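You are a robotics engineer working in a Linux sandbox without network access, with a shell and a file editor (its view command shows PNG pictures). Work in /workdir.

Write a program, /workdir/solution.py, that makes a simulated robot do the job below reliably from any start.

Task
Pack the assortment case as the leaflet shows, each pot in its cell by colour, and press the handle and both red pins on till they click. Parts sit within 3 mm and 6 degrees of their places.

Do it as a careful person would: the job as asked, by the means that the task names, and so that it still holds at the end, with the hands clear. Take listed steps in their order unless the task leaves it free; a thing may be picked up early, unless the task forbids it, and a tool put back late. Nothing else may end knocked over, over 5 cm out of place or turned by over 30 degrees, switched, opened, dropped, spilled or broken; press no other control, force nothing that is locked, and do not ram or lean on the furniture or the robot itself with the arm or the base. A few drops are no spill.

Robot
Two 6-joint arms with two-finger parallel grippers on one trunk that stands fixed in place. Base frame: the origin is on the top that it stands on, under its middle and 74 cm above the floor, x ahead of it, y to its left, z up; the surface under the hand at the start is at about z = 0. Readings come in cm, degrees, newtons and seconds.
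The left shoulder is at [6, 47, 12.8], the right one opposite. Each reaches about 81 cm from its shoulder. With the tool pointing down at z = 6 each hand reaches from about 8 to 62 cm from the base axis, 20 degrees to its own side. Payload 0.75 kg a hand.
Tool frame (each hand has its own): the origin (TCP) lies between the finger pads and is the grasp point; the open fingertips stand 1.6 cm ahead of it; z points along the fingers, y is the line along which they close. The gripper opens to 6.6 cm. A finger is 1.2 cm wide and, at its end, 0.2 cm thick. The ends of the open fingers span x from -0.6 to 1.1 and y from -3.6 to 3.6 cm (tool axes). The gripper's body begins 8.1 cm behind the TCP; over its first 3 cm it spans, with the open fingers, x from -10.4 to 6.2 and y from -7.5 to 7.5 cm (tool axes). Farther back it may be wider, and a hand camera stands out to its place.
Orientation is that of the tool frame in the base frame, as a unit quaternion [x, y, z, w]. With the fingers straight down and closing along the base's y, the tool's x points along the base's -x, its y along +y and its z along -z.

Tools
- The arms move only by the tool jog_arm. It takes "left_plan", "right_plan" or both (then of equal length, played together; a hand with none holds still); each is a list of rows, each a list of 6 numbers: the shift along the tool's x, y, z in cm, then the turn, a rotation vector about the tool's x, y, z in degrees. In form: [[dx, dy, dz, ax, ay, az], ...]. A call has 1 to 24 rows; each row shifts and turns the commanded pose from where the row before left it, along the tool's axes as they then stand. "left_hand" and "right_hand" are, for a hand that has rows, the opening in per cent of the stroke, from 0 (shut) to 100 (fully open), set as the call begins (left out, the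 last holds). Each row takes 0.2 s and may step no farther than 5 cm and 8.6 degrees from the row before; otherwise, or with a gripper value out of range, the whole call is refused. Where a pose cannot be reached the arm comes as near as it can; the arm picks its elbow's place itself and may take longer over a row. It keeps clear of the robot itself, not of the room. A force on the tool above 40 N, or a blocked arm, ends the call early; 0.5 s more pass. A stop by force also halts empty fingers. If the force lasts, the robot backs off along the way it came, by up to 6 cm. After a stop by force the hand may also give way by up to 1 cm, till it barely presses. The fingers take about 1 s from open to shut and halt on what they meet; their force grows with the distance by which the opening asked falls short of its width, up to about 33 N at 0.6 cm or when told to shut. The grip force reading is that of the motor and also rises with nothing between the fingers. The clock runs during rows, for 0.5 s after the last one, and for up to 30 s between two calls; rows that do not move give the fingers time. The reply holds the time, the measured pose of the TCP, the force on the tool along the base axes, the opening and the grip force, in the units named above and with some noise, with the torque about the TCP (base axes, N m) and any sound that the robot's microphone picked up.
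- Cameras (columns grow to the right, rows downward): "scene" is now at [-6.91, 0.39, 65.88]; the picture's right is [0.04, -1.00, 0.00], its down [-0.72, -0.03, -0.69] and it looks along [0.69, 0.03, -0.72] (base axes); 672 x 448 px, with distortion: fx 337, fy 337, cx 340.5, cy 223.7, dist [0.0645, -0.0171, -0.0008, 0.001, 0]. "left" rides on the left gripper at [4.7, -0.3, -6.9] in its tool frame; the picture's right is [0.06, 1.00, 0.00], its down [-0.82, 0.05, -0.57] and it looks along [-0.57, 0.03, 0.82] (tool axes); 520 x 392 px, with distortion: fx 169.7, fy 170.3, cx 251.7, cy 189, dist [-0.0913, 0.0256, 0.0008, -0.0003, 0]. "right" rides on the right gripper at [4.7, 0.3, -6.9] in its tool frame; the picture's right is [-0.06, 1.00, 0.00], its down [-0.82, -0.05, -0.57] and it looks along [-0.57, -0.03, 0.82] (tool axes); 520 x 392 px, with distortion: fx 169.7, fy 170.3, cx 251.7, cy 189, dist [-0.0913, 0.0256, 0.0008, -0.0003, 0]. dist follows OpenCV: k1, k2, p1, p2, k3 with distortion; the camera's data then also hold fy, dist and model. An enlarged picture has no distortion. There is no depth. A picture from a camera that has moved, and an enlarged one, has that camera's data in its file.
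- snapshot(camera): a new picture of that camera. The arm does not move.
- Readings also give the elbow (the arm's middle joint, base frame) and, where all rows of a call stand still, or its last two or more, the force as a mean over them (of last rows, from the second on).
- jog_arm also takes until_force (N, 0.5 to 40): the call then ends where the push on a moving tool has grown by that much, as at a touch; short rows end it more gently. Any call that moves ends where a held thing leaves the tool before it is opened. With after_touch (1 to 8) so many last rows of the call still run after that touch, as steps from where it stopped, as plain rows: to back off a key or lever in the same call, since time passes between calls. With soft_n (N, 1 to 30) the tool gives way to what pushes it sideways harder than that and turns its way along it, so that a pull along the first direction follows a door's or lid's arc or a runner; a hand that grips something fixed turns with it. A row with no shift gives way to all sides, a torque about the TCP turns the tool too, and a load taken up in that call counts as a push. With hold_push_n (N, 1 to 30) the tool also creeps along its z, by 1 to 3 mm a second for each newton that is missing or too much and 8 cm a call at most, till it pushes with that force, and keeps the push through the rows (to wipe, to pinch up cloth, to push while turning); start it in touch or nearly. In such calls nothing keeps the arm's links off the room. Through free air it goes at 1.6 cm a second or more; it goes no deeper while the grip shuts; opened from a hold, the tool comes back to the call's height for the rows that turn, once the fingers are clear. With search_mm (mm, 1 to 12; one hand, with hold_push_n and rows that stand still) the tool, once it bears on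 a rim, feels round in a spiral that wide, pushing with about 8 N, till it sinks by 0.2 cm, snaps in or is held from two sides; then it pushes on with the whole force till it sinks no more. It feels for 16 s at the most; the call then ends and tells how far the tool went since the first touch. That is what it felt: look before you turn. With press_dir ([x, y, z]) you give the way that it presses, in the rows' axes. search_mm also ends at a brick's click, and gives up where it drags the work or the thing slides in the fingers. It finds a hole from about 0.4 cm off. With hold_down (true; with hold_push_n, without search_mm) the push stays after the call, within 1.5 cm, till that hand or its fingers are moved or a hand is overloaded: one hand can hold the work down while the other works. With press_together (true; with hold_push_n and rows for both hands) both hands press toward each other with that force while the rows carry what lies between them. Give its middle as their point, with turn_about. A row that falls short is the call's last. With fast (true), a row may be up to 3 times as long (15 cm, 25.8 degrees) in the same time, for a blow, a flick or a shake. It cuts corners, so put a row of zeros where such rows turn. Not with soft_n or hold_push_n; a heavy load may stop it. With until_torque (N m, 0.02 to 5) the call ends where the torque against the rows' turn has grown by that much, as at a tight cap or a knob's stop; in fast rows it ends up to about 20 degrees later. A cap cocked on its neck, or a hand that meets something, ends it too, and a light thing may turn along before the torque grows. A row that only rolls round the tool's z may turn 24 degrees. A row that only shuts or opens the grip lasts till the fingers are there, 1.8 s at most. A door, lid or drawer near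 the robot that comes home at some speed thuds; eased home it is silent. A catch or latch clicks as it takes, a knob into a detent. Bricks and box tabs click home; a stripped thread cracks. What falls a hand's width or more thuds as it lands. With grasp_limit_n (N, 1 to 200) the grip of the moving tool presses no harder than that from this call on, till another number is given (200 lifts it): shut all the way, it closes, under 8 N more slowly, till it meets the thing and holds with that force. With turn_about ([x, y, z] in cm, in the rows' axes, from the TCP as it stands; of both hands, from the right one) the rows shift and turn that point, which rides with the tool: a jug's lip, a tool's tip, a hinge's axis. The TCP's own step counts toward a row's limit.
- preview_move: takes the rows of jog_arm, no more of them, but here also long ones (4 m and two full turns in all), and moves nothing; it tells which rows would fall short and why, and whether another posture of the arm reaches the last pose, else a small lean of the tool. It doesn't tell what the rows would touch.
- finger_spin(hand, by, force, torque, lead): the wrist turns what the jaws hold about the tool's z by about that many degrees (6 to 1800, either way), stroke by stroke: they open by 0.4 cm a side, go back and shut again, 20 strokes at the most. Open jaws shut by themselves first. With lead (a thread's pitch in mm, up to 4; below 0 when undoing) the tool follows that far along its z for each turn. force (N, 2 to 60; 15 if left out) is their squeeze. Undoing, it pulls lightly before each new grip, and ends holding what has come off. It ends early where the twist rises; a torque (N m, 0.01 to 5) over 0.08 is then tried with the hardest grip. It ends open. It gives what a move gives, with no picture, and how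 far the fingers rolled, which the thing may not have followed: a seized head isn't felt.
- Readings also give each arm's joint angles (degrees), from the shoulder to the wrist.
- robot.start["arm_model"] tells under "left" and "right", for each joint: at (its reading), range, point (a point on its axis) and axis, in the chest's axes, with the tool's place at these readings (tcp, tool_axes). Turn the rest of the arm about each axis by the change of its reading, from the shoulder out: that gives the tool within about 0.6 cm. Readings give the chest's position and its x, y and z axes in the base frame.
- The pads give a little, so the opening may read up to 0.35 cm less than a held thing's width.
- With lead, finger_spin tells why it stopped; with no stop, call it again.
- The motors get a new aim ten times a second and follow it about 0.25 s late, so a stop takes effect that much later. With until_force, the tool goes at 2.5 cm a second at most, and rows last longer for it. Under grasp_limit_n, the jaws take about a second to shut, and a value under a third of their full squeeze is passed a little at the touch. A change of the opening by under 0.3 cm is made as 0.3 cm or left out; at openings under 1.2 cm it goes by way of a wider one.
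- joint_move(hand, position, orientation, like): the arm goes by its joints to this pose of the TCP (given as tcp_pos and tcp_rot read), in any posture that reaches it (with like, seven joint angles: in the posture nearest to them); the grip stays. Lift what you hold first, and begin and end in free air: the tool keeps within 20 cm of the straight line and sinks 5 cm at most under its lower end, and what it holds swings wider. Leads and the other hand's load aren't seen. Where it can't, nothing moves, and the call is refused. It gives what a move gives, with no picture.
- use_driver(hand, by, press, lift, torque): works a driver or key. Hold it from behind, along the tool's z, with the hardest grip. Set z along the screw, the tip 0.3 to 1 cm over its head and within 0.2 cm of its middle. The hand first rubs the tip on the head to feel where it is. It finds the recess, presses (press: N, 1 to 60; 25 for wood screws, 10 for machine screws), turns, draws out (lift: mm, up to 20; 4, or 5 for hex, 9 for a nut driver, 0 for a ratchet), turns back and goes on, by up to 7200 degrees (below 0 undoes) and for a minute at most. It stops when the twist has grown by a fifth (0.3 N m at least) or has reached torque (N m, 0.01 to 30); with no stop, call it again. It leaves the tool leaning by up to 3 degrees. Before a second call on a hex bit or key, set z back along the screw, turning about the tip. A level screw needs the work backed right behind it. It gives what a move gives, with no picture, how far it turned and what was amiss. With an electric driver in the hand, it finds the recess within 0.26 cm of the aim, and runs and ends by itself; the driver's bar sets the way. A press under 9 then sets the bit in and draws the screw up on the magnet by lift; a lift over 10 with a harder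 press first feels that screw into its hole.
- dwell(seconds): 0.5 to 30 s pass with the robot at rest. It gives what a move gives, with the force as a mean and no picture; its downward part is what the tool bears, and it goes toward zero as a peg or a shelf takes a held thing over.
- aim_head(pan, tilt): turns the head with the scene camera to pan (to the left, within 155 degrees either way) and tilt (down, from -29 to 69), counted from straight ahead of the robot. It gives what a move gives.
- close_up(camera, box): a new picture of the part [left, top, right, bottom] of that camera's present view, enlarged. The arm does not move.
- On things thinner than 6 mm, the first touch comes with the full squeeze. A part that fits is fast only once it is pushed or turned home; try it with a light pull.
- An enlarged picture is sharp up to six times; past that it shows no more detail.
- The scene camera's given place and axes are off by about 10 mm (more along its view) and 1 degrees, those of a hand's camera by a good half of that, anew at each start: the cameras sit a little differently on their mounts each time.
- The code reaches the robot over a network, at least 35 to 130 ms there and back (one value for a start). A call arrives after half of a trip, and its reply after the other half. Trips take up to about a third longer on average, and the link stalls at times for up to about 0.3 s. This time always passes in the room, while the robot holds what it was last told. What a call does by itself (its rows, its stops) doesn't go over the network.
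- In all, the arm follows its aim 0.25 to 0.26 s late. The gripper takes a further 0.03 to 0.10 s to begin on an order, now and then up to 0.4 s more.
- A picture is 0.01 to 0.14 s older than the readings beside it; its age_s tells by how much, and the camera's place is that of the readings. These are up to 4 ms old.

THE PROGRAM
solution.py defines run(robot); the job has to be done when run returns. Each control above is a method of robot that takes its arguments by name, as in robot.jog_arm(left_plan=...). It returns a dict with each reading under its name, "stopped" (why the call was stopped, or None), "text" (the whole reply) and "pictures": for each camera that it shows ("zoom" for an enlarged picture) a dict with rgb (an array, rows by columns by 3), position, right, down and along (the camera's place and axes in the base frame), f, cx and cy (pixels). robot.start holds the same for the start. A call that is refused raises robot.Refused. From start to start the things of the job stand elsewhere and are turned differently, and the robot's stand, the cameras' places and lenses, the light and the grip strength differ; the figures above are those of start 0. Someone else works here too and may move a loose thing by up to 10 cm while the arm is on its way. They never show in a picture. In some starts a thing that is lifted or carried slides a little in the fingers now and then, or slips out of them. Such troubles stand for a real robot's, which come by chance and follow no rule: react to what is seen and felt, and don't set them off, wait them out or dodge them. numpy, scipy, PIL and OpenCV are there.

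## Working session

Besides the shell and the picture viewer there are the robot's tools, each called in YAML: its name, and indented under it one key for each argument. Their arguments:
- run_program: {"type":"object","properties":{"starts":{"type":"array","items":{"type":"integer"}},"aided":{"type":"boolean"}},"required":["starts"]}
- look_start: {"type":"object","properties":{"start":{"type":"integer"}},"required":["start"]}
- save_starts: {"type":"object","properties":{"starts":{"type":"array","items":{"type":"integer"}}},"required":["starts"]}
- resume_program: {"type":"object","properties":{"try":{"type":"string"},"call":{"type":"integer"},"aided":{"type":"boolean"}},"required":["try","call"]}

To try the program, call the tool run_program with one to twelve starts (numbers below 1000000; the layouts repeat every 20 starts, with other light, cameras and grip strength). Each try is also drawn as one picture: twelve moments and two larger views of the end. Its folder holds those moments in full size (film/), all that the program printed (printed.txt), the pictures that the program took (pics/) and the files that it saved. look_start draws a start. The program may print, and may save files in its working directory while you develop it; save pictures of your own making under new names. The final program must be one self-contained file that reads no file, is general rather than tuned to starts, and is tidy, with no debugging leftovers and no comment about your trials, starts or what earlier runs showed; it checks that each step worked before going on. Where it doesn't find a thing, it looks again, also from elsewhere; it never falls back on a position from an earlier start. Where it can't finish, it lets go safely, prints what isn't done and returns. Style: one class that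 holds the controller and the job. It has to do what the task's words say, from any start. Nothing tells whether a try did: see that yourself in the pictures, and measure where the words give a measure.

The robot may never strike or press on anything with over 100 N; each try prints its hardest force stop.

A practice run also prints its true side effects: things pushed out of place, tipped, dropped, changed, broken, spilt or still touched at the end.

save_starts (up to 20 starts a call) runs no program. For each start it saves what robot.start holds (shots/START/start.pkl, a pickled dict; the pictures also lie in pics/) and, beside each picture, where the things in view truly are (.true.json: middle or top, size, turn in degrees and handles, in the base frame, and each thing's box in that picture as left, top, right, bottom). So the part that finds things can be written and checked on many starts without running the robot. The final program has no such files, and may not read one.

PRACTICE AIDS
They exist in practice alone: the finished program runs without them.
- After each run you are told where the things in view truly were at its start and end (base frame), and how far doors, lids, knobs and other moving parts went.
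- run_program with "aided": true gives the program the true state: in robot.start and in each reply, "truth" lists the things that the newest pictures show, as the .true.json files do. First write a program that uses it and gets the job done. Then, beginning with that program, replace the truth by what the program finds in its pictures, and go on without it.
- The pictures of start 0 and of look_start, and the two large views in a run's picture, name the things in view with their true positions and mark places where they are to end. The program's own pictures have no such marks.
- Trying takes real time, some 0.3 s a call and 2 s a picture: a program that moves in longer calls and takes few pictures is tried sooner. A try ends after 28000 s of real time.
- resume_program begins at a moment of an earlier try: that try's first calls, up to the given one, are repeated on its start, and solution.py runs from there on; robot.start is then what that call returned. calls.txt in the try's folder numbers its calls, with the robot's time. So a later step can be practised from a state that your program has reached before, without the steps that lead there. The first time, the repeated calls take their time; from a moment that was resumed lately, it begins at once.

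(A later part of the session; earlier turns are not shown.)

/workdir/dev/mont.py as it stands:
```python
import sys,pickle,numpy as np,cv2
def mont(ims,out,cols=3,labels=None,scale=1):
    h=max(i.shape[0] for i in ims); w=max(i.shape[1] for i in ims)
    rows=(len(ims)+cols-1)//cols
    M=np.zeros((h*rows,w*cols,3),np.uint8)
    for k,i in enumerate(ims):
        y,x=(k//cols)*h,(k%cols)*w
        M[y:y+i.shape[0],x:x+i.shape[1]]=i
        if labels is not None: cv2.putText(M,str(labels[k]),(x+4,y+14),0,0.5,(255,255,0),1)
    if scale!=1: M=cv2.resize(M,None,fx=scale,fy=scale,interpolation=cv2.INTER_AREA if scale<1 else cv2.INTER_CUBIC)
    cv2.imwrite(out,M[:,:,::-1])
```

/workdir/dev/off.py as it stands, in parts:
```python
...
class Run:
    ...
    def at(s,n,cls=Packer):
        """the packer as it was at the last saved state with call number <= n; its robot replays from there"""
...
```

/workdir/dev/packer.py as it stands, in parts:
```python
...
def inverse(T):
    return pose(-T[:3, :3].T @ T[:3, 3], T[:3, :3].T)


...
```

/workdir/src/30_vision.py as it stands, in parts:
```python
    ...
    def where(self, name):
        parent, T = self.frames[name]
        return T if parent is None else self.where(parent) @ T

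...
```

```bash
cd /workdir && sed -n '/===== the handle/,$p' runs/015_start109/log.txt | cut -c1-230 | head -120
```

```text
===== the handle call 519 t 767.1
519 ===== review
521 travel right [ -2.77 -58.2   20.  ] err [-0.03  0.17  0.06] q [ -9. -23. 115.  -1.  88. -10.]
522 grip left 6.6 -> 6.6 0.0
524 travel left [-2.28  6.77 17.99] err [ 0.01  0.02 -0.16] q [-55.   6.  95. -12.  68.   6.]
527 look left at [-2.26  6.73 17.81] corr 0.07 0.21 marks [1088. 1390.  976.] cpu 1.1
      case [326. 450. 363.]  no truth
      blue pot 1 [100. 109. 111.]  est-true [-0.04 -0.03  0.02] true [2.5 7.5 3.8] yaw -120.0/60.0 tilt 0/0.2
      yellow pot 1 [125. 129. 104.]  est-true [-0.02 -0.01 -0.  ] true [2.4 2.5 3.8] yaw -74.0/105.1 tilt 0/0.3
      green pot 1 [118. 132.  77.]  est-true [ 0.05  0.01 -0.01] true [ 2.4 -2.3  3.8] yaw -89.0/90.0 tilt 0/0.3
      red pot 1 [113. 127.  96.]  est-true [ 0.04  0.03 -0.03] true [ 2.3 -7.3  3.8] yaw -59.0/120.0 tilt 0/0.2
      red pot 2 [116. 127. 110.]  est-true [ 0.   -0.06  0.01] true [-2.5  7.4  3.8] yaw 45.0/-59.9 tilt 0/0.2
      blue pot 2 [114. 122. 111.]  est-true [-0.01  0.01 -0.  ] true [-2.5  2.5  3.8] yaw 28.0/-74.9 tilt 0/0.4
      yellow pot 2 [127. 135.  94.]  est-true [ 0.03 -0.05  0.  ] true [-2.6 -2.4  3.8] yaw -105.0/75.1 tilt 0/0.4
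      green pot 2 [ 91. 120.  63.]  est-true [-0.02 -0.04 -0.01] true [-2.6 -7.3  3.8] yaw 0.0/-180.0 tilt 0/0.6
   misfit blue pot 1 [0.04 0.01 0.13]
   misfit yellow pot 1 [ 0.05 -0.01  0.17]
   misfit green pot 1 [ 0.09 -0.02  0.21]
   misfit red pot 1 [ 0.12 -0.03  0.19]
   misfit red pot 2 [0.11 0.01 0.1 ]
   misfit blue pot 2 [ 0.03 -0.01  0.33]
   misfit yellow pot 2 [0.07 0.   0.36]
   misfit green pot 2 [ 0.08 -0.01  0.51]
529 travel left [-5.02 33.37 10.69] err [ 0.09 -0.11  0.09] q [ -5. -15. 129. -14.  77.  58.]
530 look left at [-4.95 33.19 10.75] corr 0.08 0.30 marks [377. 516. 308.] cpu 0.1
532 two views: handle est-true [ 0.05 -0.03  0.1 ] true [-4.9 28.3  1.7] yaw 165.0/164.5 tilt 90/86.5 cpu 6.4
ROUTE handle 1 6.48 left [ 0.3 -3.6  1.8] [-1.  0.  0.] meet cpu 0.4
   meet at [-4.36 -9.58 13.05] giver z [ 0.45 -0.14 -0.88] taker z [-0.56  0.73 -0.4 ] [0.  0.  2.9] [-0.   -0.5  -0.87]
533 grip left 5.2 -> 5.19 0.1
535 travel left [-8.16 28.8   7.89] err [ 0.04  0.12 -0.04] q [-41. -19. 137.   1.  66. -27.]
538 look left at [-8.12 28.93  7.83] corr 0.02 0.16 marks [360. 428. 335.] cpu 0.3
      handle 1 [184. 248.  76.]  est-true [ 0.05 -0.02 -0.01] true [-4.9 28.3  1.7] yaw 165.0/164.4 tilt 90/85.6
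539 glide left err [ 0.    0.11 -0.04] 0.62 F [1.2, 0.1, 2.1] w 5.19
541 look left at [-8.15 29.08  4.44] corr 0.06 0.18 marks [205. 258. 189.] cpu 0.2
      handle 1 [117. 161.  28.]  est-true [ 0.06 -0.02 -0.04] true [-4.9 28.3  1.7] yaw 165.0/164.5 tilt 90/86.7
542 glide left err [-0.03  0.12  0.83] 0.90 F [0.6, -2.0, 1.7] w 5.19
547 settle 5 from [-0.03  0.13  0.84] to [-0.03  0.13  0.84] 0.90
547 !!!! TROUBLE the fingers do not get round the handle 1
550 glide left err [-0.11 -0.03  0.54] 1.31 F [-0.4, 1.3, -3.0] w 5.19
553 travel left [-6.26 41.74 20.  ] err [ 0.25 -0.86  0.42] q [ 13. -28. 117.  -5.  94.  10.]
===== the handle call 553 t 829.9
553 ===== review
554 grip left 6.6 -> 6.6 0.1
556 travel left [-2.28  6.77 17.99] err [ 0.55 -0.1   0.07] q [-55.   7.  93. -10.  70.   6.]
559 look left at [-1.7   6.6  17.97] corr 0.12 0.24 marks [1071. 1367.  964.] cpu 1.2
      case [311. 454. 333.]  no truth
      blue pot 1 [103. 118. 108.]  est-true [-0.03 -0.03  0.03] true [2.5 7.5 3.8] yaw -120.0/60.0 tilt 0/0.4
      yellow pot 1 [129. 132. 108.]  est-true [-0.01 -0.01 -0.02] true [2.4 2.5 3.8] yaw -74.0/105.0 tilt 0/0.2
      green pot 1 [119. 131.  75.]  est-true [ 0.06  0.   -0.02] true [ 2.4 -2.3  3.8] yaw -89.0/90.0 tilt 0/0.4
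      red pot 1 [118. 131.  99.]  est-true [ 0.04  0.03 -0.04] true [ 2.3 -7.3  3.8] yaw -59.0/119.9 tilt 0/0.2
      red pot 2 [119. 126. 111.]  est-true [ 0.02 -0.06 -0.01] true [-2.5  7.4  3.8] yaw 45.0/-60.0 tilt 0/0.3
      blue pot 2 [110. 120. 103.]  est-true [-0.    0.   -0.02] true [-2.5  2.5  3.8] yaw 28.0/-74.9 tilt 0/0.4
      yellow pot 2 [128. 135.  95.]  est-true [ 0.04 -0.05 -0.02] true [-2.6 -2.4  3.8] yaw -105.0/75.0 tilt 0/0.6
      green pot 2 [ 92. 118.  64.]  est-true [-0.01 -0.04 -0.03] true [-2.6 -7.3  3.8] yaw 0.0/-180.0 tilt 0/1.1
   misfit blue pot 1 [0.04 0.04 0.26]
   misfit yellow pot 1 [ 0.06 -0.01  0.16]
   misfit green pot 1 [ 0.1  -0.01  0.33]
   misfit red pot 1 [ 0.12 -0.02  0.25]
   misfit red pot 2 [0.11 0.02 0.19]
   misfit blue pot 2 [0.03 0.   0.32]
   misfit yellow pot 2 [0.07 0.01 0.45]
   misfit green pot 2 [ 0.06 -0.01  0.97]
ROUTE handle 1 6.70 left [ 0.3 -3.6  1.8] [-1.  0.  0.] meet cpu 0.4
   meet at [-2.43 -6.84 11.48] giver z [ 0.65  0.13 -0.75] taker z [-0.66  0.59 -0.47] [0.  0.  2.9] [-0.   -0.5  -0.87]
560 grip left 5.2 -> 5.19 0.1
561 travel left [-8.16 28.84  7.69] err [-0.26  0.18  0.43] q [-42. -21. 137.   1.  66. -29.]
563 look left at [-8.44 29.    8.07] corr 0.05 0.07 marks [239. 271. 219.] cpu 0.2
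      handle 1 [113. 150.  40.]  est-true [ 0.07 -0.   -0.05] true [-4.9 28.3  1.7] yaw 164.0/164.1 tilt 90/87.0
564 glide left err [-0.47  0.44  0.31] 1.37 F [-1.2, -1.6, 3.1] w 5.19
566 look left at [-8.55 29.5   4.73] corr 0.05 0.13 marks [188. 249. 178.] cpu 0.2
      handle 1 [117. 163.  30.]  est-true [ 0.08 -0.   -0.06] true [-4.9 28.3  1.7] yaw 164.0/164.2 tilt 90/87.4
567 glide left err [-0.66  0.51  1.99] 1.91 F [3.2, -3.9, -0.8] w 5.19
572 settle 5 from [-0.68  0.54  1.99] to [-0.68  0.55  1.99] 1.91
572 !!!! TROUBLE the fingers do not get round the handle 1
575 glide left err [ 0.   -0.09 -0.3 ] 0.34 F [0.4, 0.4, -3.9] w 5.19
578 travel left [-6.26 41.74 20.  ] err [ 0.38 -1.55 -1.09] q [ 17. -27. 120. -10.  92.  15.]
===== the handle call 578 t 865.8
578 ===== review
579 grip left 6.6 -> 6.6 0.1
581 travel left [-2.28  6.77 17.99] err [ 1.29 -0.22  0.39] q [-55.   7.  93.  -9.  68.   6.]
584 look left at [-0.97  6.49 18.32] corr 0.08 0.27 marks [1009. 1321.  930.] cpu 1.1
      case [322. 464. 355.]  no truth
      blue pot 1 [112. 128. 114.]  est-true [-0.03 -0.03  0.03] true [2.5 7.5 3.8] yaw -120.0/60.0 tilt 0/0.3
      yellow pot 1 [123. 129. 105.]  est-true [-0.01 -0.01 -0.01] true [2.4 2.5 3.8] yaw -74.0/105.1 tilt 0/0.2
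      green pot 1 [117. 131.  75.]  est-true [ 0.06  0.   -0.03] true [ 2.4 -2.3  3.8] yaw -89.0/90.0 tilt 0/0.5
      red pot 1 [120. 129. 101.]  est-true [ 0.05  0.03 -0.04] true [ 2.3 -7.3  3.8] yaw -59.0/120.0 tilt 0/0.2
      red pot 2 [110. 129. 101.]  est-true [ 0.01 -0.06  0.  ] true [-2.5  7.4  3.8] yaw 45.0/-59.9 tilt 0/0.5
      blue pot 2 [106. 122. 101.]  est-true [-0.01  0.   -0.01] true [-2.5  2.5  3.8] yaw 28.0/-74.9 tilt 0/0.5
      yellow pot 2 [128. 136.  92.]  est-true [ 0.04 -0.05 -0.01] true [-2.6 -2.4  3.8] yaw -105.0/75.1 tilt 0/0.5
      green pot 2 [80. 94. 58.]  est-true [-0.   -0.04 -0.03] true [-2.6 -7.3  3.8] yaw 0.0/-180.0 tilt 0/1.0
   misfit blue pot 1 [0.03 0.05 0.09]
   misfit yellow pot 1 [0.07 0.   0.17]
   misfit green pot 1 [ 0.09 -0.01  0.28]
   misfit red pot 1 [ 0.12 -0.02  0.19]
   misfit red pot 2 [0.1  0.04 0.25]
   misfit blue pot 2 [0.01 0.03 0.21]
   misfit yellow pot 2 [0.08 0.03 0.22]
   misfit green pot 2 [0.07 0.02 0.73]
ROUTE handle 1 6.78 left [ 0.3 -3.6  1.8] [-1.  0.  0.] meet cpu 0.4
   meet at [-2.02 -6.72 12.83] giver z [ 0.68 -0.09 -0.72] taker z [-0.43  0.75 -0.5 ] [0.  0.  2.9] [-0.   -0.5  -0.87]
585 grip left 5.2 -> 5.19 0.0
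586 travel left [-8.12 28.95  7.66] err [ 0.09 -0.2   0.12] q [-40. -21. 138.   0.  63. -27.]
588 look left at [-8.02 28.75  7.72] corr 0.06 0.16 marks [263. 317. 231.] cpu 0.2
      handle 1 [118. 154.  36.]  est-true [ 0.08  0.   -0.07] true [-4.9 28.3  1.7] yaw 164.0/164.2 tilt 90/87.7
589 glide left err [-0.06  0.05  0.26] 0.68 F [0.0, -0.7, 2.2] w 5.19
591 look left at [-8.17 29.15  4.68] corr 0.03 0.18 marks [200. 259. 183.] cpu 0.2
      handle 1 [121. 162.  31.]  est-true [ 0.08 -0.01 -0.06] true [-4.9 28.3  1.7] yaw 164.0/164.2 tilt 90/88.0
592 glide left err [-0.23  0.12  1.48] 0.61 F [-0.6, -0.9, 2.7] w 5.19
597 settle 5 from [-0.23  0.11  1.48] to [-0.23  0.11  1.48] 0.61
597 !!!! TROUBLE the fingers do not get round the handle 1
600 glide left err [ 0.14 -0.42  0.48] 0.30 F [-0.3, 0.4, -3.4] w 5.19
603 !!!! TROUBLE the arm met something on its way
===== the handle call 604 t 902.4
604 ===== review
605 grip left 6.6 -> 6.6 0.0
607 !!!! TROUBLE the arm met something on its way
610 !!!! TROUBLE the arm met something on its way
===== the handle call 611 t 920.3
611 ===== review
613 !!!! TROUBLE the arm met something on its way
```

View /workdir/runs/015_start109/film.png

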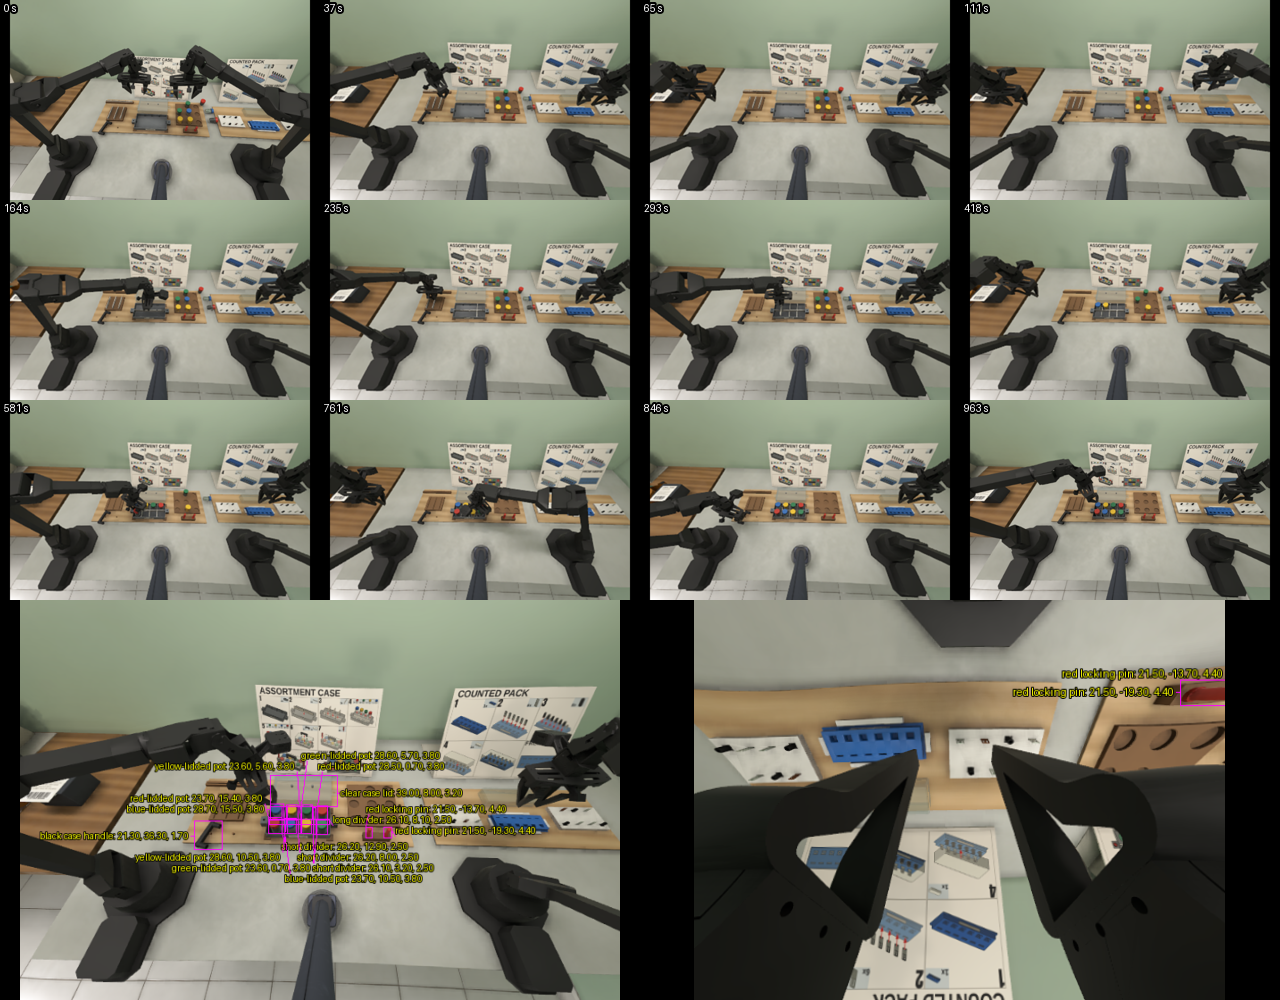

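```bash
cd /workdir && cat > /tmp/p2.py <<'E'
import sys; sys.path.insert(0,'/workdir/dev')
from off import *
r=Run('015_start109')
for n in (539,542,543,547,548):
    c=r.calls[n]; print(n,c[1],{k:(np.round(v,2).tolist()[-3:] if 'plan' in k else v) for k,v in c[2].items()}); print(c[3]['text']); print({k:v for k,v in c[3].items() if not k.startswith(('left','right','text','chest'))})
p=r.at(541); print(inverse(p.where('base'))@p.where('left')); print(p.shoulder, p.lengths)
E
python3 -W ignore /tmp/p2.py | cut -c1-400
```

```text
539 jog_arm {'left_plan': [[-0.01, 0.0, 0.61, -0.19, -0.17, -0.14], [-0.0, 0.0, 0.24, -0.08, -0.07, -0.06], [-0.0, 0.0, 0.0, 0.0, 0.0, 0.0]]}
t: 811.9
left_tcp_pos: [17.94, 37.26, 4.46]
left_tcp_rot: [0.109, 0.993, 0.03, -0.013]
left_force: [1.2, 0.1, 2.1]
left_moment: [0.0, 0.04, -0.03]
left_grip_width: 5.19
left_gripper_force: 0.0
left_joint angles: [41.6, -25.3, 0.0, 152.4, -2.2, 56.1, 30.3]
left_elbow: [0.41, 51.89, 42.5]
right_tcp_pos: [23.51, -50.3, 19.95]
right_tcp_rot: [-0.002, 1.0, -0.009, -0.004]
right_force: [3.5, 0.0, 2.7]
right_moment: [-0.02, 0.02, 0.09]
right_grip_width: 4.08
right_gripper_force: 0.1
right_joint angles: [-9.5, -34.4, 0.0, 126.3, -1.1, 88.5, -9.7]
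right_elbow: [-5.9, -44.99, 40.89]
left joints allow a turn about the tool's z of: [60.0, 0.0]
chest position: [-0.01, -0.02, 12.8]
chest axes: [[1.0, 0.0, 0.0], [0.0, 1.0, 0.0], [0.0, 0.0, 1.0]]
head pan, tilt: [0.0, 54.9]
{'stopped': None, 't': 811.9, 'head pan, tilt': [0.0, 54.9], 'truth': [{'name': 'long divider', 'centre': [26.1, 8.1, 2.5], 'size': [19.5, 0.3, 2.4], 'yaw': -90.0, 'tilt': 0, 'foot_top_z': [1.3, 3.7]}, {'name': 'short divider', 'centre': [26.2, 12.9, 2.5], 'size': [9.7, 0.3, 2.4], 'yaw': 0.0, 'tilt': 0, 'foot_top_z': [1.3, 3.7]}, {'name': 'short divider', 'centre': [26.2, 8.0, 2.5], 'size': [9.7, 
542 jog_arm {'left_plan': [[-0.03, 0.01, 0.43, 0.33, -0.12, 0.01], [-0.01, 0.0, 0.18, 0.14, -0.05, 0.0], [0.0, 0.0, 0.0, 0.0, 0.0, 0.0]]}
t: 813.8
left_tcp_pos: [18.0, 37.4, 3.53]
left_tcp_rot: [0.109, 0.994, 0.024, -0.011]
left_force: [0.6, -2.0, 1.7]
left_moment: [0.08, 0.07, 0.03]
left_grip_width: 5.19
left_gripper_force: 0.0
left_joint angles: [40.7, -24.1, 0.0, 153.8, -2.0, 53.0, 29.3]
left_elbow: [0.79, 51.38, 42.59]
left hand out of reach, approached as far as the arm can: row 4 (row 4: the arm would meet the robot's body; short by 0.4 cm and 0.0 degrees)
right_tcp_pos: [23.51, -50.3, 19.95]
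right_tcp_rot: [-0.002, 1.0, -0.009, -0.004]
right_force: [3.6, -0.7, 2.7]
right_moment: [-0.02, -0.02, 0.07]
right_grip_width: 4.08
right_gripper_force: 0.1
right_joint angles: [-9.5, -34.4, 0.0, 126.3, -1.1, 88.5, -9.7]
right_elbow: [-5.9, -44.99, 40.89]
left joints allow a turn about the tool's z of: [50.0, 0.0]
chest position: [-0.01, -0.02, 12.8]
chest axes: [[1.0, 0.0, 0.0], [0.0, 1.0, 0.0], [0.0, 0.0, 1.0]]
head pan, tilt: [0.0, 54.9]
{'stopped': None, 't': 813.8, 'head pan, tilt': [0.0, 54.9], 'truth': [{'name': 'long divider', 'centre': [26.1, 8.1, 2.5], 'size': [19.5, 0.3, 2.4], 'yaw': -90.0, 'tilt': 0, 'foot_top_z': [1.3, 3.7]}, {'name': 'short divider', 'centre': [26.2, 12.9, 2.5], 'size': [9.7, 0.3, 2.4], 'yaw': 0.0, 'tilt': 0, 'foot_top_z': [1.3, 3.7]}, {'name': 'short divider', 'centre': [26.2, 8.0, 2.5], 'size': [9.7, 
543 jog_arm {'left_plan': [[0.25, 0.12, 0.29, -0.19, 0.68, 0.04], [0.0, 0.0, -0.0, 0.0, 0.0, 0.0]]}
t: 814.7
left_tcp_pos: [18.0, 37.4, 3.53]
left_tcp_rot: [0.109, 0.994, 0.024, -0.011]
left_force: [1.4, -2.2, 1.2]
left_moment: [0.05, 0.06, 0.03]
left_grip_width: 5.19
left_gripper_force: 0.0
left_joint angles: [40.7, -24.1, 0.0, 153.8, -2.0, 53.0, 29.3]
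left_elbow: [0.79, 51.38, 42.59]
left hand out of reach, approached as far as the arm can: row 1 (row 1: the arm would meet the robot's body; short by 0.4 cm and 1.0 degrees)
right_tcp_pos: [23.51, -50.3, 19.95]
right_tcp_rot: [-0.002, 1.0, -0.009, -0.004]
right_force: [3.5, -0.4, 1.7]
right_moment: [-0.07, 0.02, 0.09]
right_grip_width: 4.08
right_gripper_force: 0.1
right_joint angles: [-9.5, -34.4, 0.0, 126.3, -1.1, 88.5, -9.7]
right_elbow: [-5.9, -44.99, 40.89]
left joints allow a turn about the tool's z of: [50.0, 0.0]
chest position: [-0.01, -0.02, 12.8]
chest axes: [[1.0, 0.0, 0.0], [0.0, 1.0, 0.0], [0.0, 0.0, 1.0]]
head pan, tilt: [0.0, 54.9]
{'stopped': None, 't': 814.7, 'head pan, tilt': [0.0, 54.9], 'truth': [{'name': 'long divider', 'centre': [26.1, 8.1, 2.5], 'size': [19.5, 0.3, 2.4], 'yaw': -90.0, 'tilt': 0, 'foot_top_z': [1.3, 3.7]}, {'name': 'short divider', 'centre': [26.2, 12.9, 2.5], 'size': [9.7, 0.3, 2.4], 'yaw': 0.0, 'tilt': 0, 'foot_top_z': [1.3, 3.7]}, {'name': 'short divider', 'centre': [26.2, 8.0, 2.5], 'size': [9.7, 
547 jog_arm {'left_plan': [[0.22, 0.11, 0.25, -0.17, 0.6, 0.02], [0.0, 0.0, 0.0, 0.0, 0.0, 0.0]]}
t: 817.9
left_tcp_pos: [18.0, 37.4, 3.53]
left_tcp_rot: [0.109, 0.994, 0.024, -0.011]
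left_force: [1.0, -2.8, 1.0]
left_moment: [0.07, 0.06, 0.02]
left_grip_width: 5.19
left_gripper_force: 0.0
left_joint angles: [40.7, -24.1, 0.0, 153.8, -2.0, 53.0, 29.3]
left_elbow: [0.79, 51.38, 42.59]
left hand out of reach, approached as far as the arm can: row 1 (row 1: the arm would meet the robot's body; short by 0.4 cm and 1.0 degrees)
right_tcp_pos: [23.51, -50.3, 19.95]
right_tcp_rot: [-0.002, 1.0, -0.009, -0.004]
right_force: [2.6, 0.3, 2.4]
right_moment: [-0.06, 0.03, 0.06]
right_grip_width: 4.08
right_gripper_force: 0.1
right_joint angles: [-9.5, -34.4, 0.0, 126.3, -1.1, 88.5, -9.7]
right_elbow: [-5.9, -44.99, 40.89]
left joints allow a turn about the tool's z of: [50.0, 0.0]
chest position: [-0.01, -0.02, 12.8]
chest axes: [[1.0, 0.0, 0.0], [0.0, 1.0, 0.0], [0.0, 0.0, 1.0]]
head pan, tilt: [0.0, 54.9]
{'stopped': None, 't': 817.9, 'head pan, tilt': [0.0, 54.9], 'truth': [{'name': 'long divider', 'centre': [26.1, 8.1, 2.5], 'size': [19.5, 0.3, 2.4], 'yaw': -90.0, 'tilt': 0, 'foot_top_z': [1.3, 3.7]}, {'name': 'short divider', 'centre': [26.2, 12.9, 2.5], 'size': [9.7, 0.3, 2.4], 'yaw': 0.0, 'tilt': 0, 'foot_top_z': [1.3, 3.7]}, {'name': 'short divider', 'centre': [26.2, 8.0, 2.5], 'size': [9.7, 
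548 jog_arm {'left_plan': [[0.06, 0.04, -0.79, -0.86, 0.26, -0.05], [0.0, 0.0, 0.0, 0.0, 0.0, 0.0]]}
t: 818.9
left_tcp_pos: [17.66, 37.82, 3.84]
left_tcp_rot: [0.11, 0.993, 0.034, -0.022]
left_force: [1.0, 1.0, -4.0]
left_moment: [-0.06, -0.03, -0.04]
left_grip_width: 5.19
left_gripper_force: 0.1
left_joint angles: [40.7, -24.6, 0.0, 153.4, -2.2, 55.5, 29.4]
left_elbow: [0.61, 51.6, 42.59]
right_tcp_pos: [23.51, -50.3, 19.95]
right_tcp_rot: [-0.002, 1.0, -0.009, -0.004]
right_force: [3.3, 0.5, 1.1]
right_moment: [-0.05, 0.01, 0.03]
right_grip_width: 4.08
right_gripper_force: 0.0
right_joint angles: [-9.5, -34.4, 0.0, 126.3, -1.1, 88.5, -9.7]
right_elbow: [-5.9, -44.99, 40.89]
left joints allow a turn about the tool's z of: [60.0, 0.0]
chest position: [-0.01, -0.02, 12.8]
chest axes: [[1.0, 0.0, 0.0], [0.0, 1.0, 0.0], [0.0, 0.0, 1.0]]
head pan, tilt: [0.0, 54.9]
{'stopped': None, 't': 818.9, 'head pan, tilt': [0.0, 54.9], 'truth': [{'name': 'long divider', 'centre': [26.1, 8.1, 2.5], 'size': [19.5, 0.3, 2.4], 'yaw': -90.0, 'tilt': 0, 'foot_top_z': [1.3, 3.7]}, {'name': 'short divider', 'centre': [26.2, 12.9, 2.5], 'size': [9.7, 0.3, 2.4], 'yaw': 0.0, 'tilt': 0, 'foot_top_z': [1.3, 3.7]}, {'name': 'short divider', 'centre': [26.2, 8.0, 2.5], 'size': [9.7, 
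[[-0.96  0.29  0.04 19.69]
 [ 0.3   0.95  0.08 37.41]
 [-0.01  0.08 -1.    4.49]
 [ 0.    0.    0.    1.  ]]
{'left': array([ 6. , 47. , 12.8]), 'right': array([  6. , -47. ,  12.8])} {'left': (0, np.float64(30.58410207934835), np.float64(30.006580944852747), 0, 0, np.float64(19.974979349175808)), 'right': (0, np.float64(30.5910068484187), np.float64(29.99533797109144), 0, 0, np.float64(19.974826657570773))}
```

```bash
cd /workdir && grep -h "stopped" runs/01[345]_*/log.txt | sed 's/^ *[0-9]* //; s/[0-9.]\+/N/g' | cut -c1-220 | sort | uniq -c | sort -rn | head -20; grep -h REFUSED runs/01[345]_*/log.txt | cut -c1-200 | head
```

```text
     63 jog_arm stopped None ['heard: snap']
      6 jog_arm stopped stopped in row N (right hand): the held thing left the tool; the commanded pose is now the measured one ['stopped in row N (right hand): the held thing left the tool; the commanded pose is now the measure
      1 jog_arm stopped stopped in row N (left hand): the held thing left the tool; the commanded pose is now the measured one ['stopped in row N (left hand): the held thing left the tool; the commanded pose is now the measured 
      1 jog_arm stopped stopped in row N (left hand): the force on the tool passed its limit at N N (the readings are from after the stop); the commanded pose is now the measured one ['stopped in row N (left hand): the force on 
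```

```bash
cd /workdir && show(){ echo "#### $1 $2"; grep -B$3 -A$4 -m1 "^$2 !!!!" runs/015_start$1/log.txt | cut -c1-200; }; show 100 83 24 22; show 106 669 14 8; show 106 692 22 20
```

```text
#### 100 83
62 grip left 0 -> 0.17 32.9
63 glide left err [-0.13  0.06 -0.18] 0.50 F [-0.1, 0.4, -3.1] w 0.17
65 look left at [15.68 25.47  7.2 ] corr 0.05 0.21 marks [619. 751. 407.] cpu 0.3
      long divider 1 [119. 191.  19.]  est-true [-0.01  0.04 -0.06] true [15.7 25.6  5.6] yaw -90.0/89.7 tilt 1/0.8
      recon 18 16(0.05,1) 
ROUTE long divider 1 0.10 left [0.02 0.09 2.06] [ 0.  0. -1.] final cpu 0.0
67 travel left [ 0.03 -0.08  9.2 ] err [-0.02 -0.04  0.25] q [-62.  47.  52.   5.  84.  30.]
69 look left at [ 0.01 -0.13  9.29] corr 0.16 0.37 marks [411. 535. 502.] cpu 0.3
      long divider 1 [186. 200. 107.]  est-true [ 0.09  0.03 -0.07] true [-0.1  0.1  7.8] yaw -89.0/90.2 tilt 3/2.5
      recon 107 107(0.00,0) 
70 glide left err [-0.02  0.04 -0.12] 0.30 F [0.1, -0.6, 3.1] w 0.17
72 look left at [ 0.04 -0.05  7.37] corr 0.03 0.27 marks [394. 530. 476.] cpu 0.3
      long divider 1 [182. 202. 108.]  est-true [ 0.1   0.02 -0.1 ] true [-0.1  0.2  5.9] yaw -89.0/90.2 tilt 3/2.8
      recon 109 108(0.00,0) 
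73 settle 1 from [-0.03  0.06 -0.16] to [ 0.04 -0.02 -0.16] 0.16
74 glide left err [ 0.02  0.12 -0.09] 0.47 F [1.6, -0.6, 2.1] w 0.17
75 glide left err [ 0.16  0.54 -0.18] 1.27 F [-5.2, 15.5, 2.0] w 0.17
76 glide left err [0.14 0.43 0.29] 0.89 F [3.4, -3.3, 6.0] w 0.17
77 glide left err [0.07 0.06 0.31] 0.19 F [3.0, -4.9, 2.9] w 0.17
78 glide left err [ 0.01 -0.02  1.4 ] 0.61 F [-2.3, 3.5, 17.7] w 0.17
79 bear 2 moved [ 0.   -0.02  0.  ] F [-3.6, 4.4, 18.8] w 0.17 
80 bear 5 moved [ 0.01 -0.01  0.  ] F [-5.2, 9.1, 19.9] w 0.17 
81 bear 8 moved [ 0.01 -0.02 -0.  ] F [-1.7, 2.4, 24.2] w 0.17 
83 lowered to [0.07 1.31 0.45]
83 !!!! TROUBLE the long divider 1 does not go down
86 glide left err [-0.08  0.04 -0.35] 0.66 F [-0.6, -0.2, -2.7] w 0.17
87 SHOW long divider 1
88 travel left [-8.87 -5.25 16.68] err [-0.1   0.03 -0.31] q [-62.  43.  49. -25.  88.  26.]
90 look left at [-9.03 -5.18 16.38] corr 0.08 0.43 marks [684. 829. 636.] cpu 0.3
      long divider 1 [ 61. 202. -21.] UNSEEN est-true [ 0.09 -0.03  0.06] true [-9.8 -5.3 14.9] yaw -85.0/98.1 tilt 25/28.3
      recon -32 85(0.23,9) -25(3.24,176) -27(2.74,178) -23(2.82,180) -33(0.92,178) -37(0.28,178) 34(0.32,179) 80(0.26,180) 72(0.25,180) 64(0.24,180) -55(2.04,180) -15(1.67,180) -30(2.93,178) -26(3.80,
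===== the long divider call 90 t 165.1
ROUTE long divider 1 0.17 left [0.14 0.11 2.  ] [-0.07 -0.14 -0.99] final cpu 0.0
91 travel left [ 0.25 -0.04  9.18] err [-0.01 -0.02 -0.03] q [-59.  43.  59.  -3.  76.  36.]
93 look left at [ 0.29 -0.02  9.09] corr 0.09 0.47 marks [463. 587. 538.] cpu 0.3
      long divider 1 [172. 210.  96.]  est-true [-0.02  0.02  0.05] true [0.1 0.  7.5] yaw -91.0/89.7 tilt 4/2.7
      recon 96 97(0.03,0) 
94 glide left err [0.02 0.04 0.03] 0.14 F [-0.5, -1.5, 1.6] w 0.17
96 look left at [0.29 0.09 7.48] corr 0.05 0.24 marks [414. 553. 499.] cpu 0.3
      long divider 1 [164. 206.  92.]  est-true [-0.01  0.03  0.05] true [0.1 0.1 5.9] yaw -90.0/90.0 tilt 4/2.8
      recon 92 92(0.03,0) 
100 settle 4 from [ 0.05  0.05 -0.01] to [ 0.05 -0.06 -0.07] 0.32
101 glide left err [-0.01 -0.01  0.05] 0.17 F [-0.2, -1.3, 2.4] w 0.17
102 glide left err [ 0.08  0.24 -0.09] 0.47 F [-3.5, 9.3, -0.8] w 0.17
103 glide left err [0.06 0.14 0.02] 0.39 F [4.4, -5.5, -0.3] w 0.17
104 glide left err [0.04 0.07 0.01] 0.10 F [6.2, -8.2, -1.1] w 0.17
105 glide left err [-0.01 -0.01  0.17] 0.10 F [2.0, -4.0, 7.3] w 0.17
#### 106 669
657 bear 2 moved [-0.08 -0.09  0.08] F [7.5, 8.3, 4.2] w 1.49 
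658 bear 5 moved [ 0.01 -0.   -0.16] F [1.1, 2.1, 9.3] w 1.49 
660 lowered to [0.23 0.13 0.97]
661 bear 8 moved [-0.06 -0.03 -0.11] F [-4.7, -4.2, 8.6] w 1.49 
662 bear 11 moved [-0.01  0.01 -0.03] F [-3.6, -3.2, 12.7] w 1.49 
663 bear 14 moved [-0.03 -0.   -0.  ] F [-0.3, 2.0, 17.3] w 1.49 
   664 jog_arm stopped None ['heard: snap']
664 bear 17 moved [-0.03  0.   -0.09] F [3.2, 5.9, 18.4] w 1.49 CLICK
667 glide right err [-0.01  0.02 -0.1 ] 0.32 F [0.9, 0.2, -4.6] w 1.49
669 look right at [11.92  2.19 10.38] corr 0.04 0.12 marks [ 954. 1073.  852.] cpu 0.3
      lid with handle 1 [257. 275. 162.]  est-true [ 0.07  0.01 -0.04] true [11.8  2.9  5.6] yaw -91.0/89.3 tilt 0/0.3
      recon 162 162(0.00,0) 
===== the lid call 669 t 955.1
ROUTE lid with handle 1 1.21 right [ 0.03 -0.12  6.49] [-0.03  0.48 -0.88] final cpu 0.0
669 !!!! TROUBLE there is no clear way for the arm
672 glide right err [-0.02 -0.03 -0.23] 0.36 F [-9.1, -10.9, -3.8] w 1.49
675 travel left [-8.5 46.5 20. ] err [ 0.08 -0.03  0.19] q [  8. -24. 115.   1.  90.  10.]
675 SHOW lid with handle 1
676 travel right [-6.85 -7.26 19.15] err [-0.31  0.01 -0.01] q [ 56.  44.  45.  28. 107. 143.]
678 look right at [-7.07 -7.32 19.11] corr 0.12 0.31 marks [1168. 1443. 1049.] cpu 0.4
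      lid with handle 1 [218. 245. 138.]  est-true [ 0.07 -0.03 -0.01] true [-9.7 -8.8 15.2] yaw -68.0/111.5 tilt 40/40.1
      recon 137 137(0.00,0) -36(8.25,78) -39(6.05,63) -31(5.09,53) -37(3.98,40) -24(3.90,38) 134(0.05,0) 137(0.00,0) 137(0.01,0) -52(3.03,30) -60(4.80,46) -80(5.99,55) -69(6.54,71) -66(8.99,96) 
===== the lid call 678 t 971.6
#### 106 692
675 travel left [-8.5 46.5 20. ] err [ 0.08 -0.03  0.19] q [  8. -24. 115.   1.  90.  10.]
675 SHOW lid with handle 1
676 travel right [-6.85 -7.26 19.15] err [-0.31  0.01 -0.01] q [ 56.  44.  45.  28. 107. 143.]
678 look right at [-7.07 -7.32 19.11] corr 0.12 0.31 marks [1168. 1443. 1049.] cpu 0.4
      lid with handle 1 [218. 245. 138.]  est-true [ 0.07 -0.03 -0.01] true [-9.7 -8.8 15.2] yaw -68.0/111.5 tilt 40/40.1
      recon 137 137(0.00,0) -36(8.25,78) -39(6.05,63) -31(5.09,53) -37(3.98,40) -24(3.90,38) 134(0.05,0) 137(0.00,0) 137(0.01,0) -52(3.03,30) -60(4.80,46) -80(5.99,55) -69(6.54,71) -66(8.99,96) 
===== the lid call 678 t 971.6
ROUTE lid with handle 1 1.20 right [ 0.04 -0.15  6.54] [-0.03  0.48 -0.88] final cpu 0.0
679 travel right [ 0.02 -0.66 14.62] err [-0.03 -0.08 -0.  ] q [ 59.  35.  66.  15.  54. 138.]
681 look right at [ 0.05 -0.76 14.6 ] corr 0.08 0.23 marks [500. 661. 429.] cpu 0.4
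      lid with handle 1 [242. 282. 143.]  est-true [ 0.02 -0.04 -0.04] true [0.  0.  9.8] yaw -90.0/90.6 tilt 0/0.5
      recon 143 143(0.00,0) 
682 glide right err [-0.01  0.24 -0.03] 0.25 F [0.9, 0.6, 1.0] w 1.49
684 look right at [ 0.05 -0.38 11.35] corr 0.06 0.18 marks [397. 542. 197.] cpu 0.5
      lid with handle 1 [277. 302. 158.]  est-true [-0.01 -0.05  0.  ] true [0.  0.4 6.5] yaw -90.0/89.7 tilt 0/0.1
      recon 156 158(0.00,0) 
686 settle 2 from [ 0.03  0.26 -0.07] to [ 0.04 -0.   -0.19] 0.72
687 glide right err [0.14 0.17 0.69] 0.64 F [0.9, 0.0, 9.1] w 1.49
688 bear 2 moved [ 0.01  0.01 -0.01] F [1.6, 1.3, 9.1] w 1.49 CLICK
689 bear 5 moved [-0.04 -0.02 -0.01] F [-0.4, -1.0, 11.2] w 1.49 CLICK
690 bear 8 moved [-0.   -0.02  0.  ] F [-1.1, -0.6, 12.9] w 1.49 CLICK
692 lowered to [0.29 0.6  0.39]
692 !!!! TROUBLE the lid does not go down
695 glide right err [ 0.03  0.02 -0.27] 0.72 F [1.8, 0.4, -4.7] w 1.49
696 SHOW lid with handle 1
697 travel right [-10.77  -0.5   14.93] err [-0.03 -0.17  0.06] q [ 62.  27.  86.  48.  47. 140.]
699 look right at [-10.78  -0.67  14.94] corr 0.06 0.21 marks [783. 966. 748.] cpu 0.4
      lid with handle 1 [189. 210. 117.]  est-true [-0.03 -0.02  0.02] true [-12.9   1.1  10.9] yaw -103.0/76.8 tilt 31/31.2
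      recon 116 117(0.00,0) -20(9.98,103) -19(5.84,64) -14(4.19,44) -21(3.12,31) -15(1.45,17) 115(0.02,0) 117(0.01,0) 116(0.01,0) -16(0.61,2) -51(3.06,29) -45(4.06,44) -60(6.23,67) -58(8.18,85) 
===== the lid call 699 t 1003.2
ROUTE lid with handle 1 1.21 right [ 0.03 -0.11  6.51] [-0.02  0.48 -0.88] final cpu 0.0
700 travel right [-0.01 -0.67 14.57] err [ 0.32 -0.1  -0.12] q [ 59.  35.  66.  15.  54. 138.]
702 look right at [ 0.39 -0.76 14.43] corr 0.07 0.16 marks [491. 659. 426.] cpu 0.4
      lid with handle 1 [240. 285. 141.]  est-true [ 0.06 -0.03 -0.03] true [0.3 0.  9.6] yaw -90.0/89.9 tilt 0/0.5
      recon 141 140(0.01,0) 
703 glide right err [-0.09  0.1  -0.05] 0.32 F [-0.3, 0.8, 0.3] w 1.49
705 look right at [-0.03 -0.55 11.39] corr 0.05 0.07 marks [384. 521. 177.] cpu 0.4
      lid with handle 1 [283. 304. 165.]  est-true [ 0.05 -0.04 -0.06] true [-0.1  0.2  6.6] yaw -90.0/89.9 tilt 0/0.5
      recon 165 165(0.00,0) 
706 settle 1 from [ 0.01  0.07 -0.04] to [ 0.   -0.05 -0.1 ] 0.47
707 glide right err [0.01 0.07 0.23] 0.17 F [-0.2, 0.4, 3.8] w 1.49
708 bear 2 moved [-0.01 -0.04 -0.07] F [0.3, 0.9, 4.0] w 1.49 CLICK
709 bear 5 moved [-0.01 -0.01 -0.  ] F [0.7, -0.2, 8.4] w 1.49 CLICK
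```

```bash
cd /workdir && show(){ echo "#### $1 $2"; grep -B$3 -A$4 -m1 "^$2 !!!!" runs/015_start$1/log.txt | cut -c1-200; }; show 113 478 16 10; show 116 496 18 3; show 119 259 18 3;  show 119 554 18 3
```

```text
#### 113 478
466 glide left err [-0.01  0.05  0.01] 0.11 F [0.3, 1.7, 2.2] w 5.16
468 look left at [-0.58 32.13  4.6 ] corr 0.06 0.17 marks [215. 322. 107.] cpu 0.2
      handle 1 [107. 140.  24.]  est-true [ 0.04  0.07 -0.02] true [-4.3 33.   1.7] yaw -17.0/-16.8 tilt 90/88.3
469 glide left err [0.02 0.08 0.01] 0.15 F [1.2, 0.0, 2.3] w 5.16
469 settle 0 from [0.02 0.08 0.01] to [0.02 0.08 0.01] 0.15
470 grip left 0 -> 3.55 33.0
471 glide left err [0.08 0.05 0.02] 0.49 F [-0.5, 0.2, -5.3] w 3.55
474 look left at [-0.46 32.12  6.26] corr 0.05 0.08 marks [312. 419. 131.] cpu 0.2
      handle 1 [171. 205.  57.]  est-true [ 0.08  0.12 -0.01] true [-4.2 33.   5.2] yaw -16.0/-15.8 tilt 90/88.0
      recon 57 57(0.00,0) 
ROUTE handle 1 5.81 left [-0.27  3.52  1.79] [ 1.   -0.   -0.01] meet cpu 0.2
   meet at [-5.88  3.45 15.27] giver z [-0.41 -0.63 -0.66] taker z [ 0.36  0.54 -0.76] [0.  0.  2.9] [ 0.    0.5  -0.87]
475 travel left [-1.81  2.03 15.76] err [-0.13  0.09  0.03] q [-40.  29.  83. -60.  71. -17.]
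478 look left at [-1.98  2.13 15.79] corr 0.04 0.07 marks [1360. 1692. 1086.] cpu 0.5
      handle 1 [ 68. 193.   3.] UNSEEN est-true [0.1  0.37 0.34] true [-6.   1.9 16.2] yaw -8.0/-12.8 tilt 48/48.8
      recon -2 27(0.43,7) 
478 !!!! TROUBLE the handle 1 has shifted in the fingers
479 SHOW handle 1
480 travel left [-8.11 -0.11 15.04] err [-0.17 -0.02  0.13] q [-55.  40.  57. -36.  95.  23.]
483 look left at [-8.35 -0.16 15.12] corr 0.09 0.07 marks [1094. 1323.  863.] cpu 0.4
      handle 1 [ 99. 210.  17.]  est-true [ 0.08 -0.02  0.16] true [-9.9  3.4 13.8] yaw -74.0/-77.0 tilt 58/59.5
      recon 17 43(0.31,5) -46(5.14,87) -43(4.04,109) -40(3.49,123) -20(1.81,147) -3(1.04,157) 42(0.29,176) 43(0.30,176) 5(0.47,164) -13(1.96,145) -5(2.99,136) -4(3.98,117) 14(4.47,105) 2(5.20,90) MOVE
===== the handle call 483 t 649.2
ROUTE handle 1 5.84 left [ 0.31 -3.57  1.81] [-0.99  0.11 -0.03] meet cpu 0.2
   meet at [-10.62  -1.06  13.63] giver z [-0.57 -0.6  -0.56] taker z [ 0.59  0.21 -0.78] [0.  0.  2.9] [-0.   -0.5  -0.87]
484 travel left [-7.11 -3.31 15.22] err [-0.02  0.02 -0.14] q [-48.  36.  76. -66.  75.   3.]
487 look left at [-7.14 -3.27 15.08] corr 0.03 0.16 marks [ 918. 1165.  658.] cpu 0.4
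#### 116 496
      case [306. 450. 246.]  no truth
      blue pot 1 [100. 122.  99.]  est-true [ 0.06  0.01 -0.03] true [2.3 7.5 3.8] yaw -121.0/59.9 tilt 0/0.6
      yellow pot 1 [114. 140. 106.]  est-true [-0.03  0.02  0.01] true [2.6 2.6 3.8] yaw -84.0/89.9 tilt 0/0.5
      green pot 1 [112. 130. 103.]  est-true [-0.02 -0.    0.02] true [ 2.4 -2.5  3.8] yaw -75.0/104.8 tilt 0/0.6
      red pot 1 [126. 131. 118.]  est-true [ 0.02  0.02 -0.01] true [ 2.3 -7.3  3.8] yaw -174.0/119.8 tilt 0/0.1
      red pot 2 [133. 140. 129.]  est-true [-0.01  0.01 -0.03] true [-2.6  7.3  3.8] yaw -133.0/149.9 tilt 0/0.4
      blue pot 2 [115. 123. 123.]  est-true [ 0.03  0.06 -0.  ] true [-2.5  2.4  3.8] yaw -76.0/104.9 tilt 0/0.3
      yellow pot 2 [120. 125. 121.]  est-true [-0.01 -0.01  0.02] true [-2.5 -2.4  3.8] yaw -90.0/90.0 tilt 0/0.6
      green pot 2 [107. 127.  98.]  est-true [0.02 0.01 0.  ] true [-2.6 -7.4  3.8] yaw -76.0/105.0 tilt 0/0.4
   misfit blue pot 1 [ 0.08 -0.01  0.37]
   misfit yellow pot 1 [0.17 0.01 0.26]
   misfit green pot 1 [ 0.13 -0.    0.32]
   misfit red pot 1 [ 0.07 -0.04  0.2 ]
   misfit red pot 2 [0.2  0.01 0.32]
493 travel left [ 1.63 10.47 10.69] err [ 0.06 -0.15  0.22] q [-45.  30.  78. -13.  76. 112.]
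496 look left at [ 1.74 10.34 10.85] corr 0.07 0.39 marks [1299. 1883.  875.] cpu 0.5
      red pot 2 [116. 118.  84.]  est-true [-0.03 -0.03 -0.01] true [-2.6  7.3  3.8] yaw -133.0/90.0 tilt 0/0.6
   misfit red pot 2 [0.21 0.01 0.64]
496 !!!! TROUBLE the red pot 2 sits askew
499 glide left err [-0.02  0.03 -0.15] 0.30 F [0.1, 0.7, -3.2] w 6.61
502 travel left [-9.27 44.7  20.  ] err [ 0.08 -0.3  -0.14] q [  2. -24. 116.   1.  92.   7.]
===== the red pot in cell 5 call 502 t 691.4
#### 119 259
      recon 31 31(0.01,0) 
ROUTE yellow pot 1 0.59 right [-0.1  -0.09  4.23] [ 0.23  0.23 -0.95] final cpu 0.0
245 travel right [ 2.38  2.31 12.16] err [-0.02 -0.02 -0.26] q [61. 50. 44.  1. 70.  1.]
248 look right at [ 2.43  2.23 11.82] corr 0.11 0.11 marks [1115. 1339.  972.] cpu 0.4
      yellow pot 1 [53. 53. 30.]  est-true [ 0.   -0.04  0.03] true [2.5 2.4 9.2] yaw -75.0/104.8 tilt 1/0.2
      recon 30 30(0.01,0) 
249 glide right err [ 0.02 -0.02  0.02] 0.13 F [0.6, 0.8, 2.4] w 3.16
252 look right at [2.42 2.23 7.24] corr 0.05 0.05 marks [1091. 1315.  851.] cpu 0.4
      yellow pot 1 [54. 54. 42.]  est-true [-0.02 -0.05  0.06] true [2.5 2.4 4.6] yaw -75.0/104.8 tilt 1/0.6
      recon 42 42(0.01,0) 
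252 settle 0 from [-0.01 -0.05 -0.03] to [-0.01 -0.05 -0.03] 0.54
253 glide right err [0.08 0.09 0.44] 0.18 F [1.5, 2.8, 1.7] w 3.16
254 settle 1 from [0.09 0.11 0.44] to [ 0.07 -0.01  0.27] 0.07
255 grip right 4.06 -> 4.06 0.0
256 glide right err [-0.03 -0.06 -0.18] 0.41 F [1.0, 1.6, -2.9] w 4.06
259 look right at [ 2.38  2.14 10.63] corr 0.03 0.22 marks [1322. 1608. 1065.] cpu 0.5
      yellow pot 1 [90. 91. 59.]  est-true [-0.01 -0.01  0.  ] true [2.5 2.2 3.8] yaw -76.0/104.7 tilt 0/0.2
   misfit yellow pot 1 [0.2  0.01 0.2 ]
259 !!!! TROUBLE the yellow pot 1 sits askew
262 glide right err [ 0.08 -0.1  -0.03] 0.35 F [0.6, 1.2, -2.2] w 4.06
265 travel right [ -9. -54.  20.] err [-0.05  0.11 -0.08] q [-14. -24. 116.   1.  91. -14.]
===== the yellow pot in cell 2 call 265 t 398.0
#### 119 554
543 travel right [ -9. -54.  20.] err [-0.1   0.1  -0.12] q [-15. -24. 116.   2.  91. -15.]
544 grip left 6.6 -> 6.6 0.1
546 travel left [-2.28  6.77 17.99] err [ 0.16 -0.03 -0.07] q [-55.  19.  80.  -8.  68.   7.]
549 look left at [-2.18  6.71 17.89] corr 0.07 0.23 marks [1014. 1395.  866.] cpu 1.0
      case [349. 468. 323.]  no truth
      blue pot 1 [112. 124. 109.]  est-true [ 0.01 -0.    0.07] true [2.3 7.2 3.8] yaw -30.0/149.8 tilt 0/0.5
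      yellow pot 1 [126. 134. 100.]  est-true [ 0.01 -0.05  0.03] true [2.4 2.4 3.8] yaw -75.0/104.8 tilt 0/0.6
      green pot 1 [124. 137.  94.]  est-true [0.01 0.01 0.03] true [ 2.3 -2.4  3.8] yaw 83.0/-120.2 tilt 0/0.1
      red pot 1 [121. 129. 108.]  est-true [ 0.01 -0.03  0.  ] true [ 2.5 -7.3  3.8] yaw -62.0/119.8 tilt 0/0.1
      red pot 2 [128. 132. 126.]  est-true [-0.02 -0.04  0.03] true [-2.6  7.3  3.8] yaw 169.0/119.8 tilt 0/0.5
      blue pot 2 [128. 132. 131.]  est-true [-0.05 -0.03  0.04] true [-2.4  2.4  3.8] yaw -102.0/-150.2 tilt 0/0.7
      yellow pot 2 [121. 129. 108.]  est-true [-0.06  0.02  0.03] true [-2.5 -2.6  3.8] yaw -91.0/89.8 tilt 0/0.6
      green pot 2 [ 99. 127.  78.]  est-true [ 0.03  0.03 -0.01] true [-2.6 -7.5  3.8] yaw -77.0/104.9 tilt 0/0.4
   misfit blue pot 1 [0.21 0.05 0.28]
551 travel left [ 6.65 10.31 10.75] err [ 0.08 -0.07  0.18] q [-41.  34.  71. -14.  75. 112.]
554 look left at [ 6.77 10.27 10.91] corr 0.05 0.23 marks [1552. 1955. 1166.] cpu 0.5
      blue pot 1 [107. 115.  76.]  est-true [ 0.03 -0.01 -0.01] true [2.3 7.2 3.8] yaw -30.0/89.8 tilt 0/0.5
   misfit blue pot 1 [0.22 0.01 0.5 ]
554 !!!! TROUBLE the blue pot 1 sits askew
557 glide left err [-0.04  0.03  0.06] 0.34 F [-0.3, -1.4, -3.2] w 6.6
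560 travel left [-9. 46. 20.] err [ 0.11 -0.16 -0.23] q [  6. -27. 118.   1.  88.   6.]
===== the blue pot in cell 1 call 560 t 792.5
```

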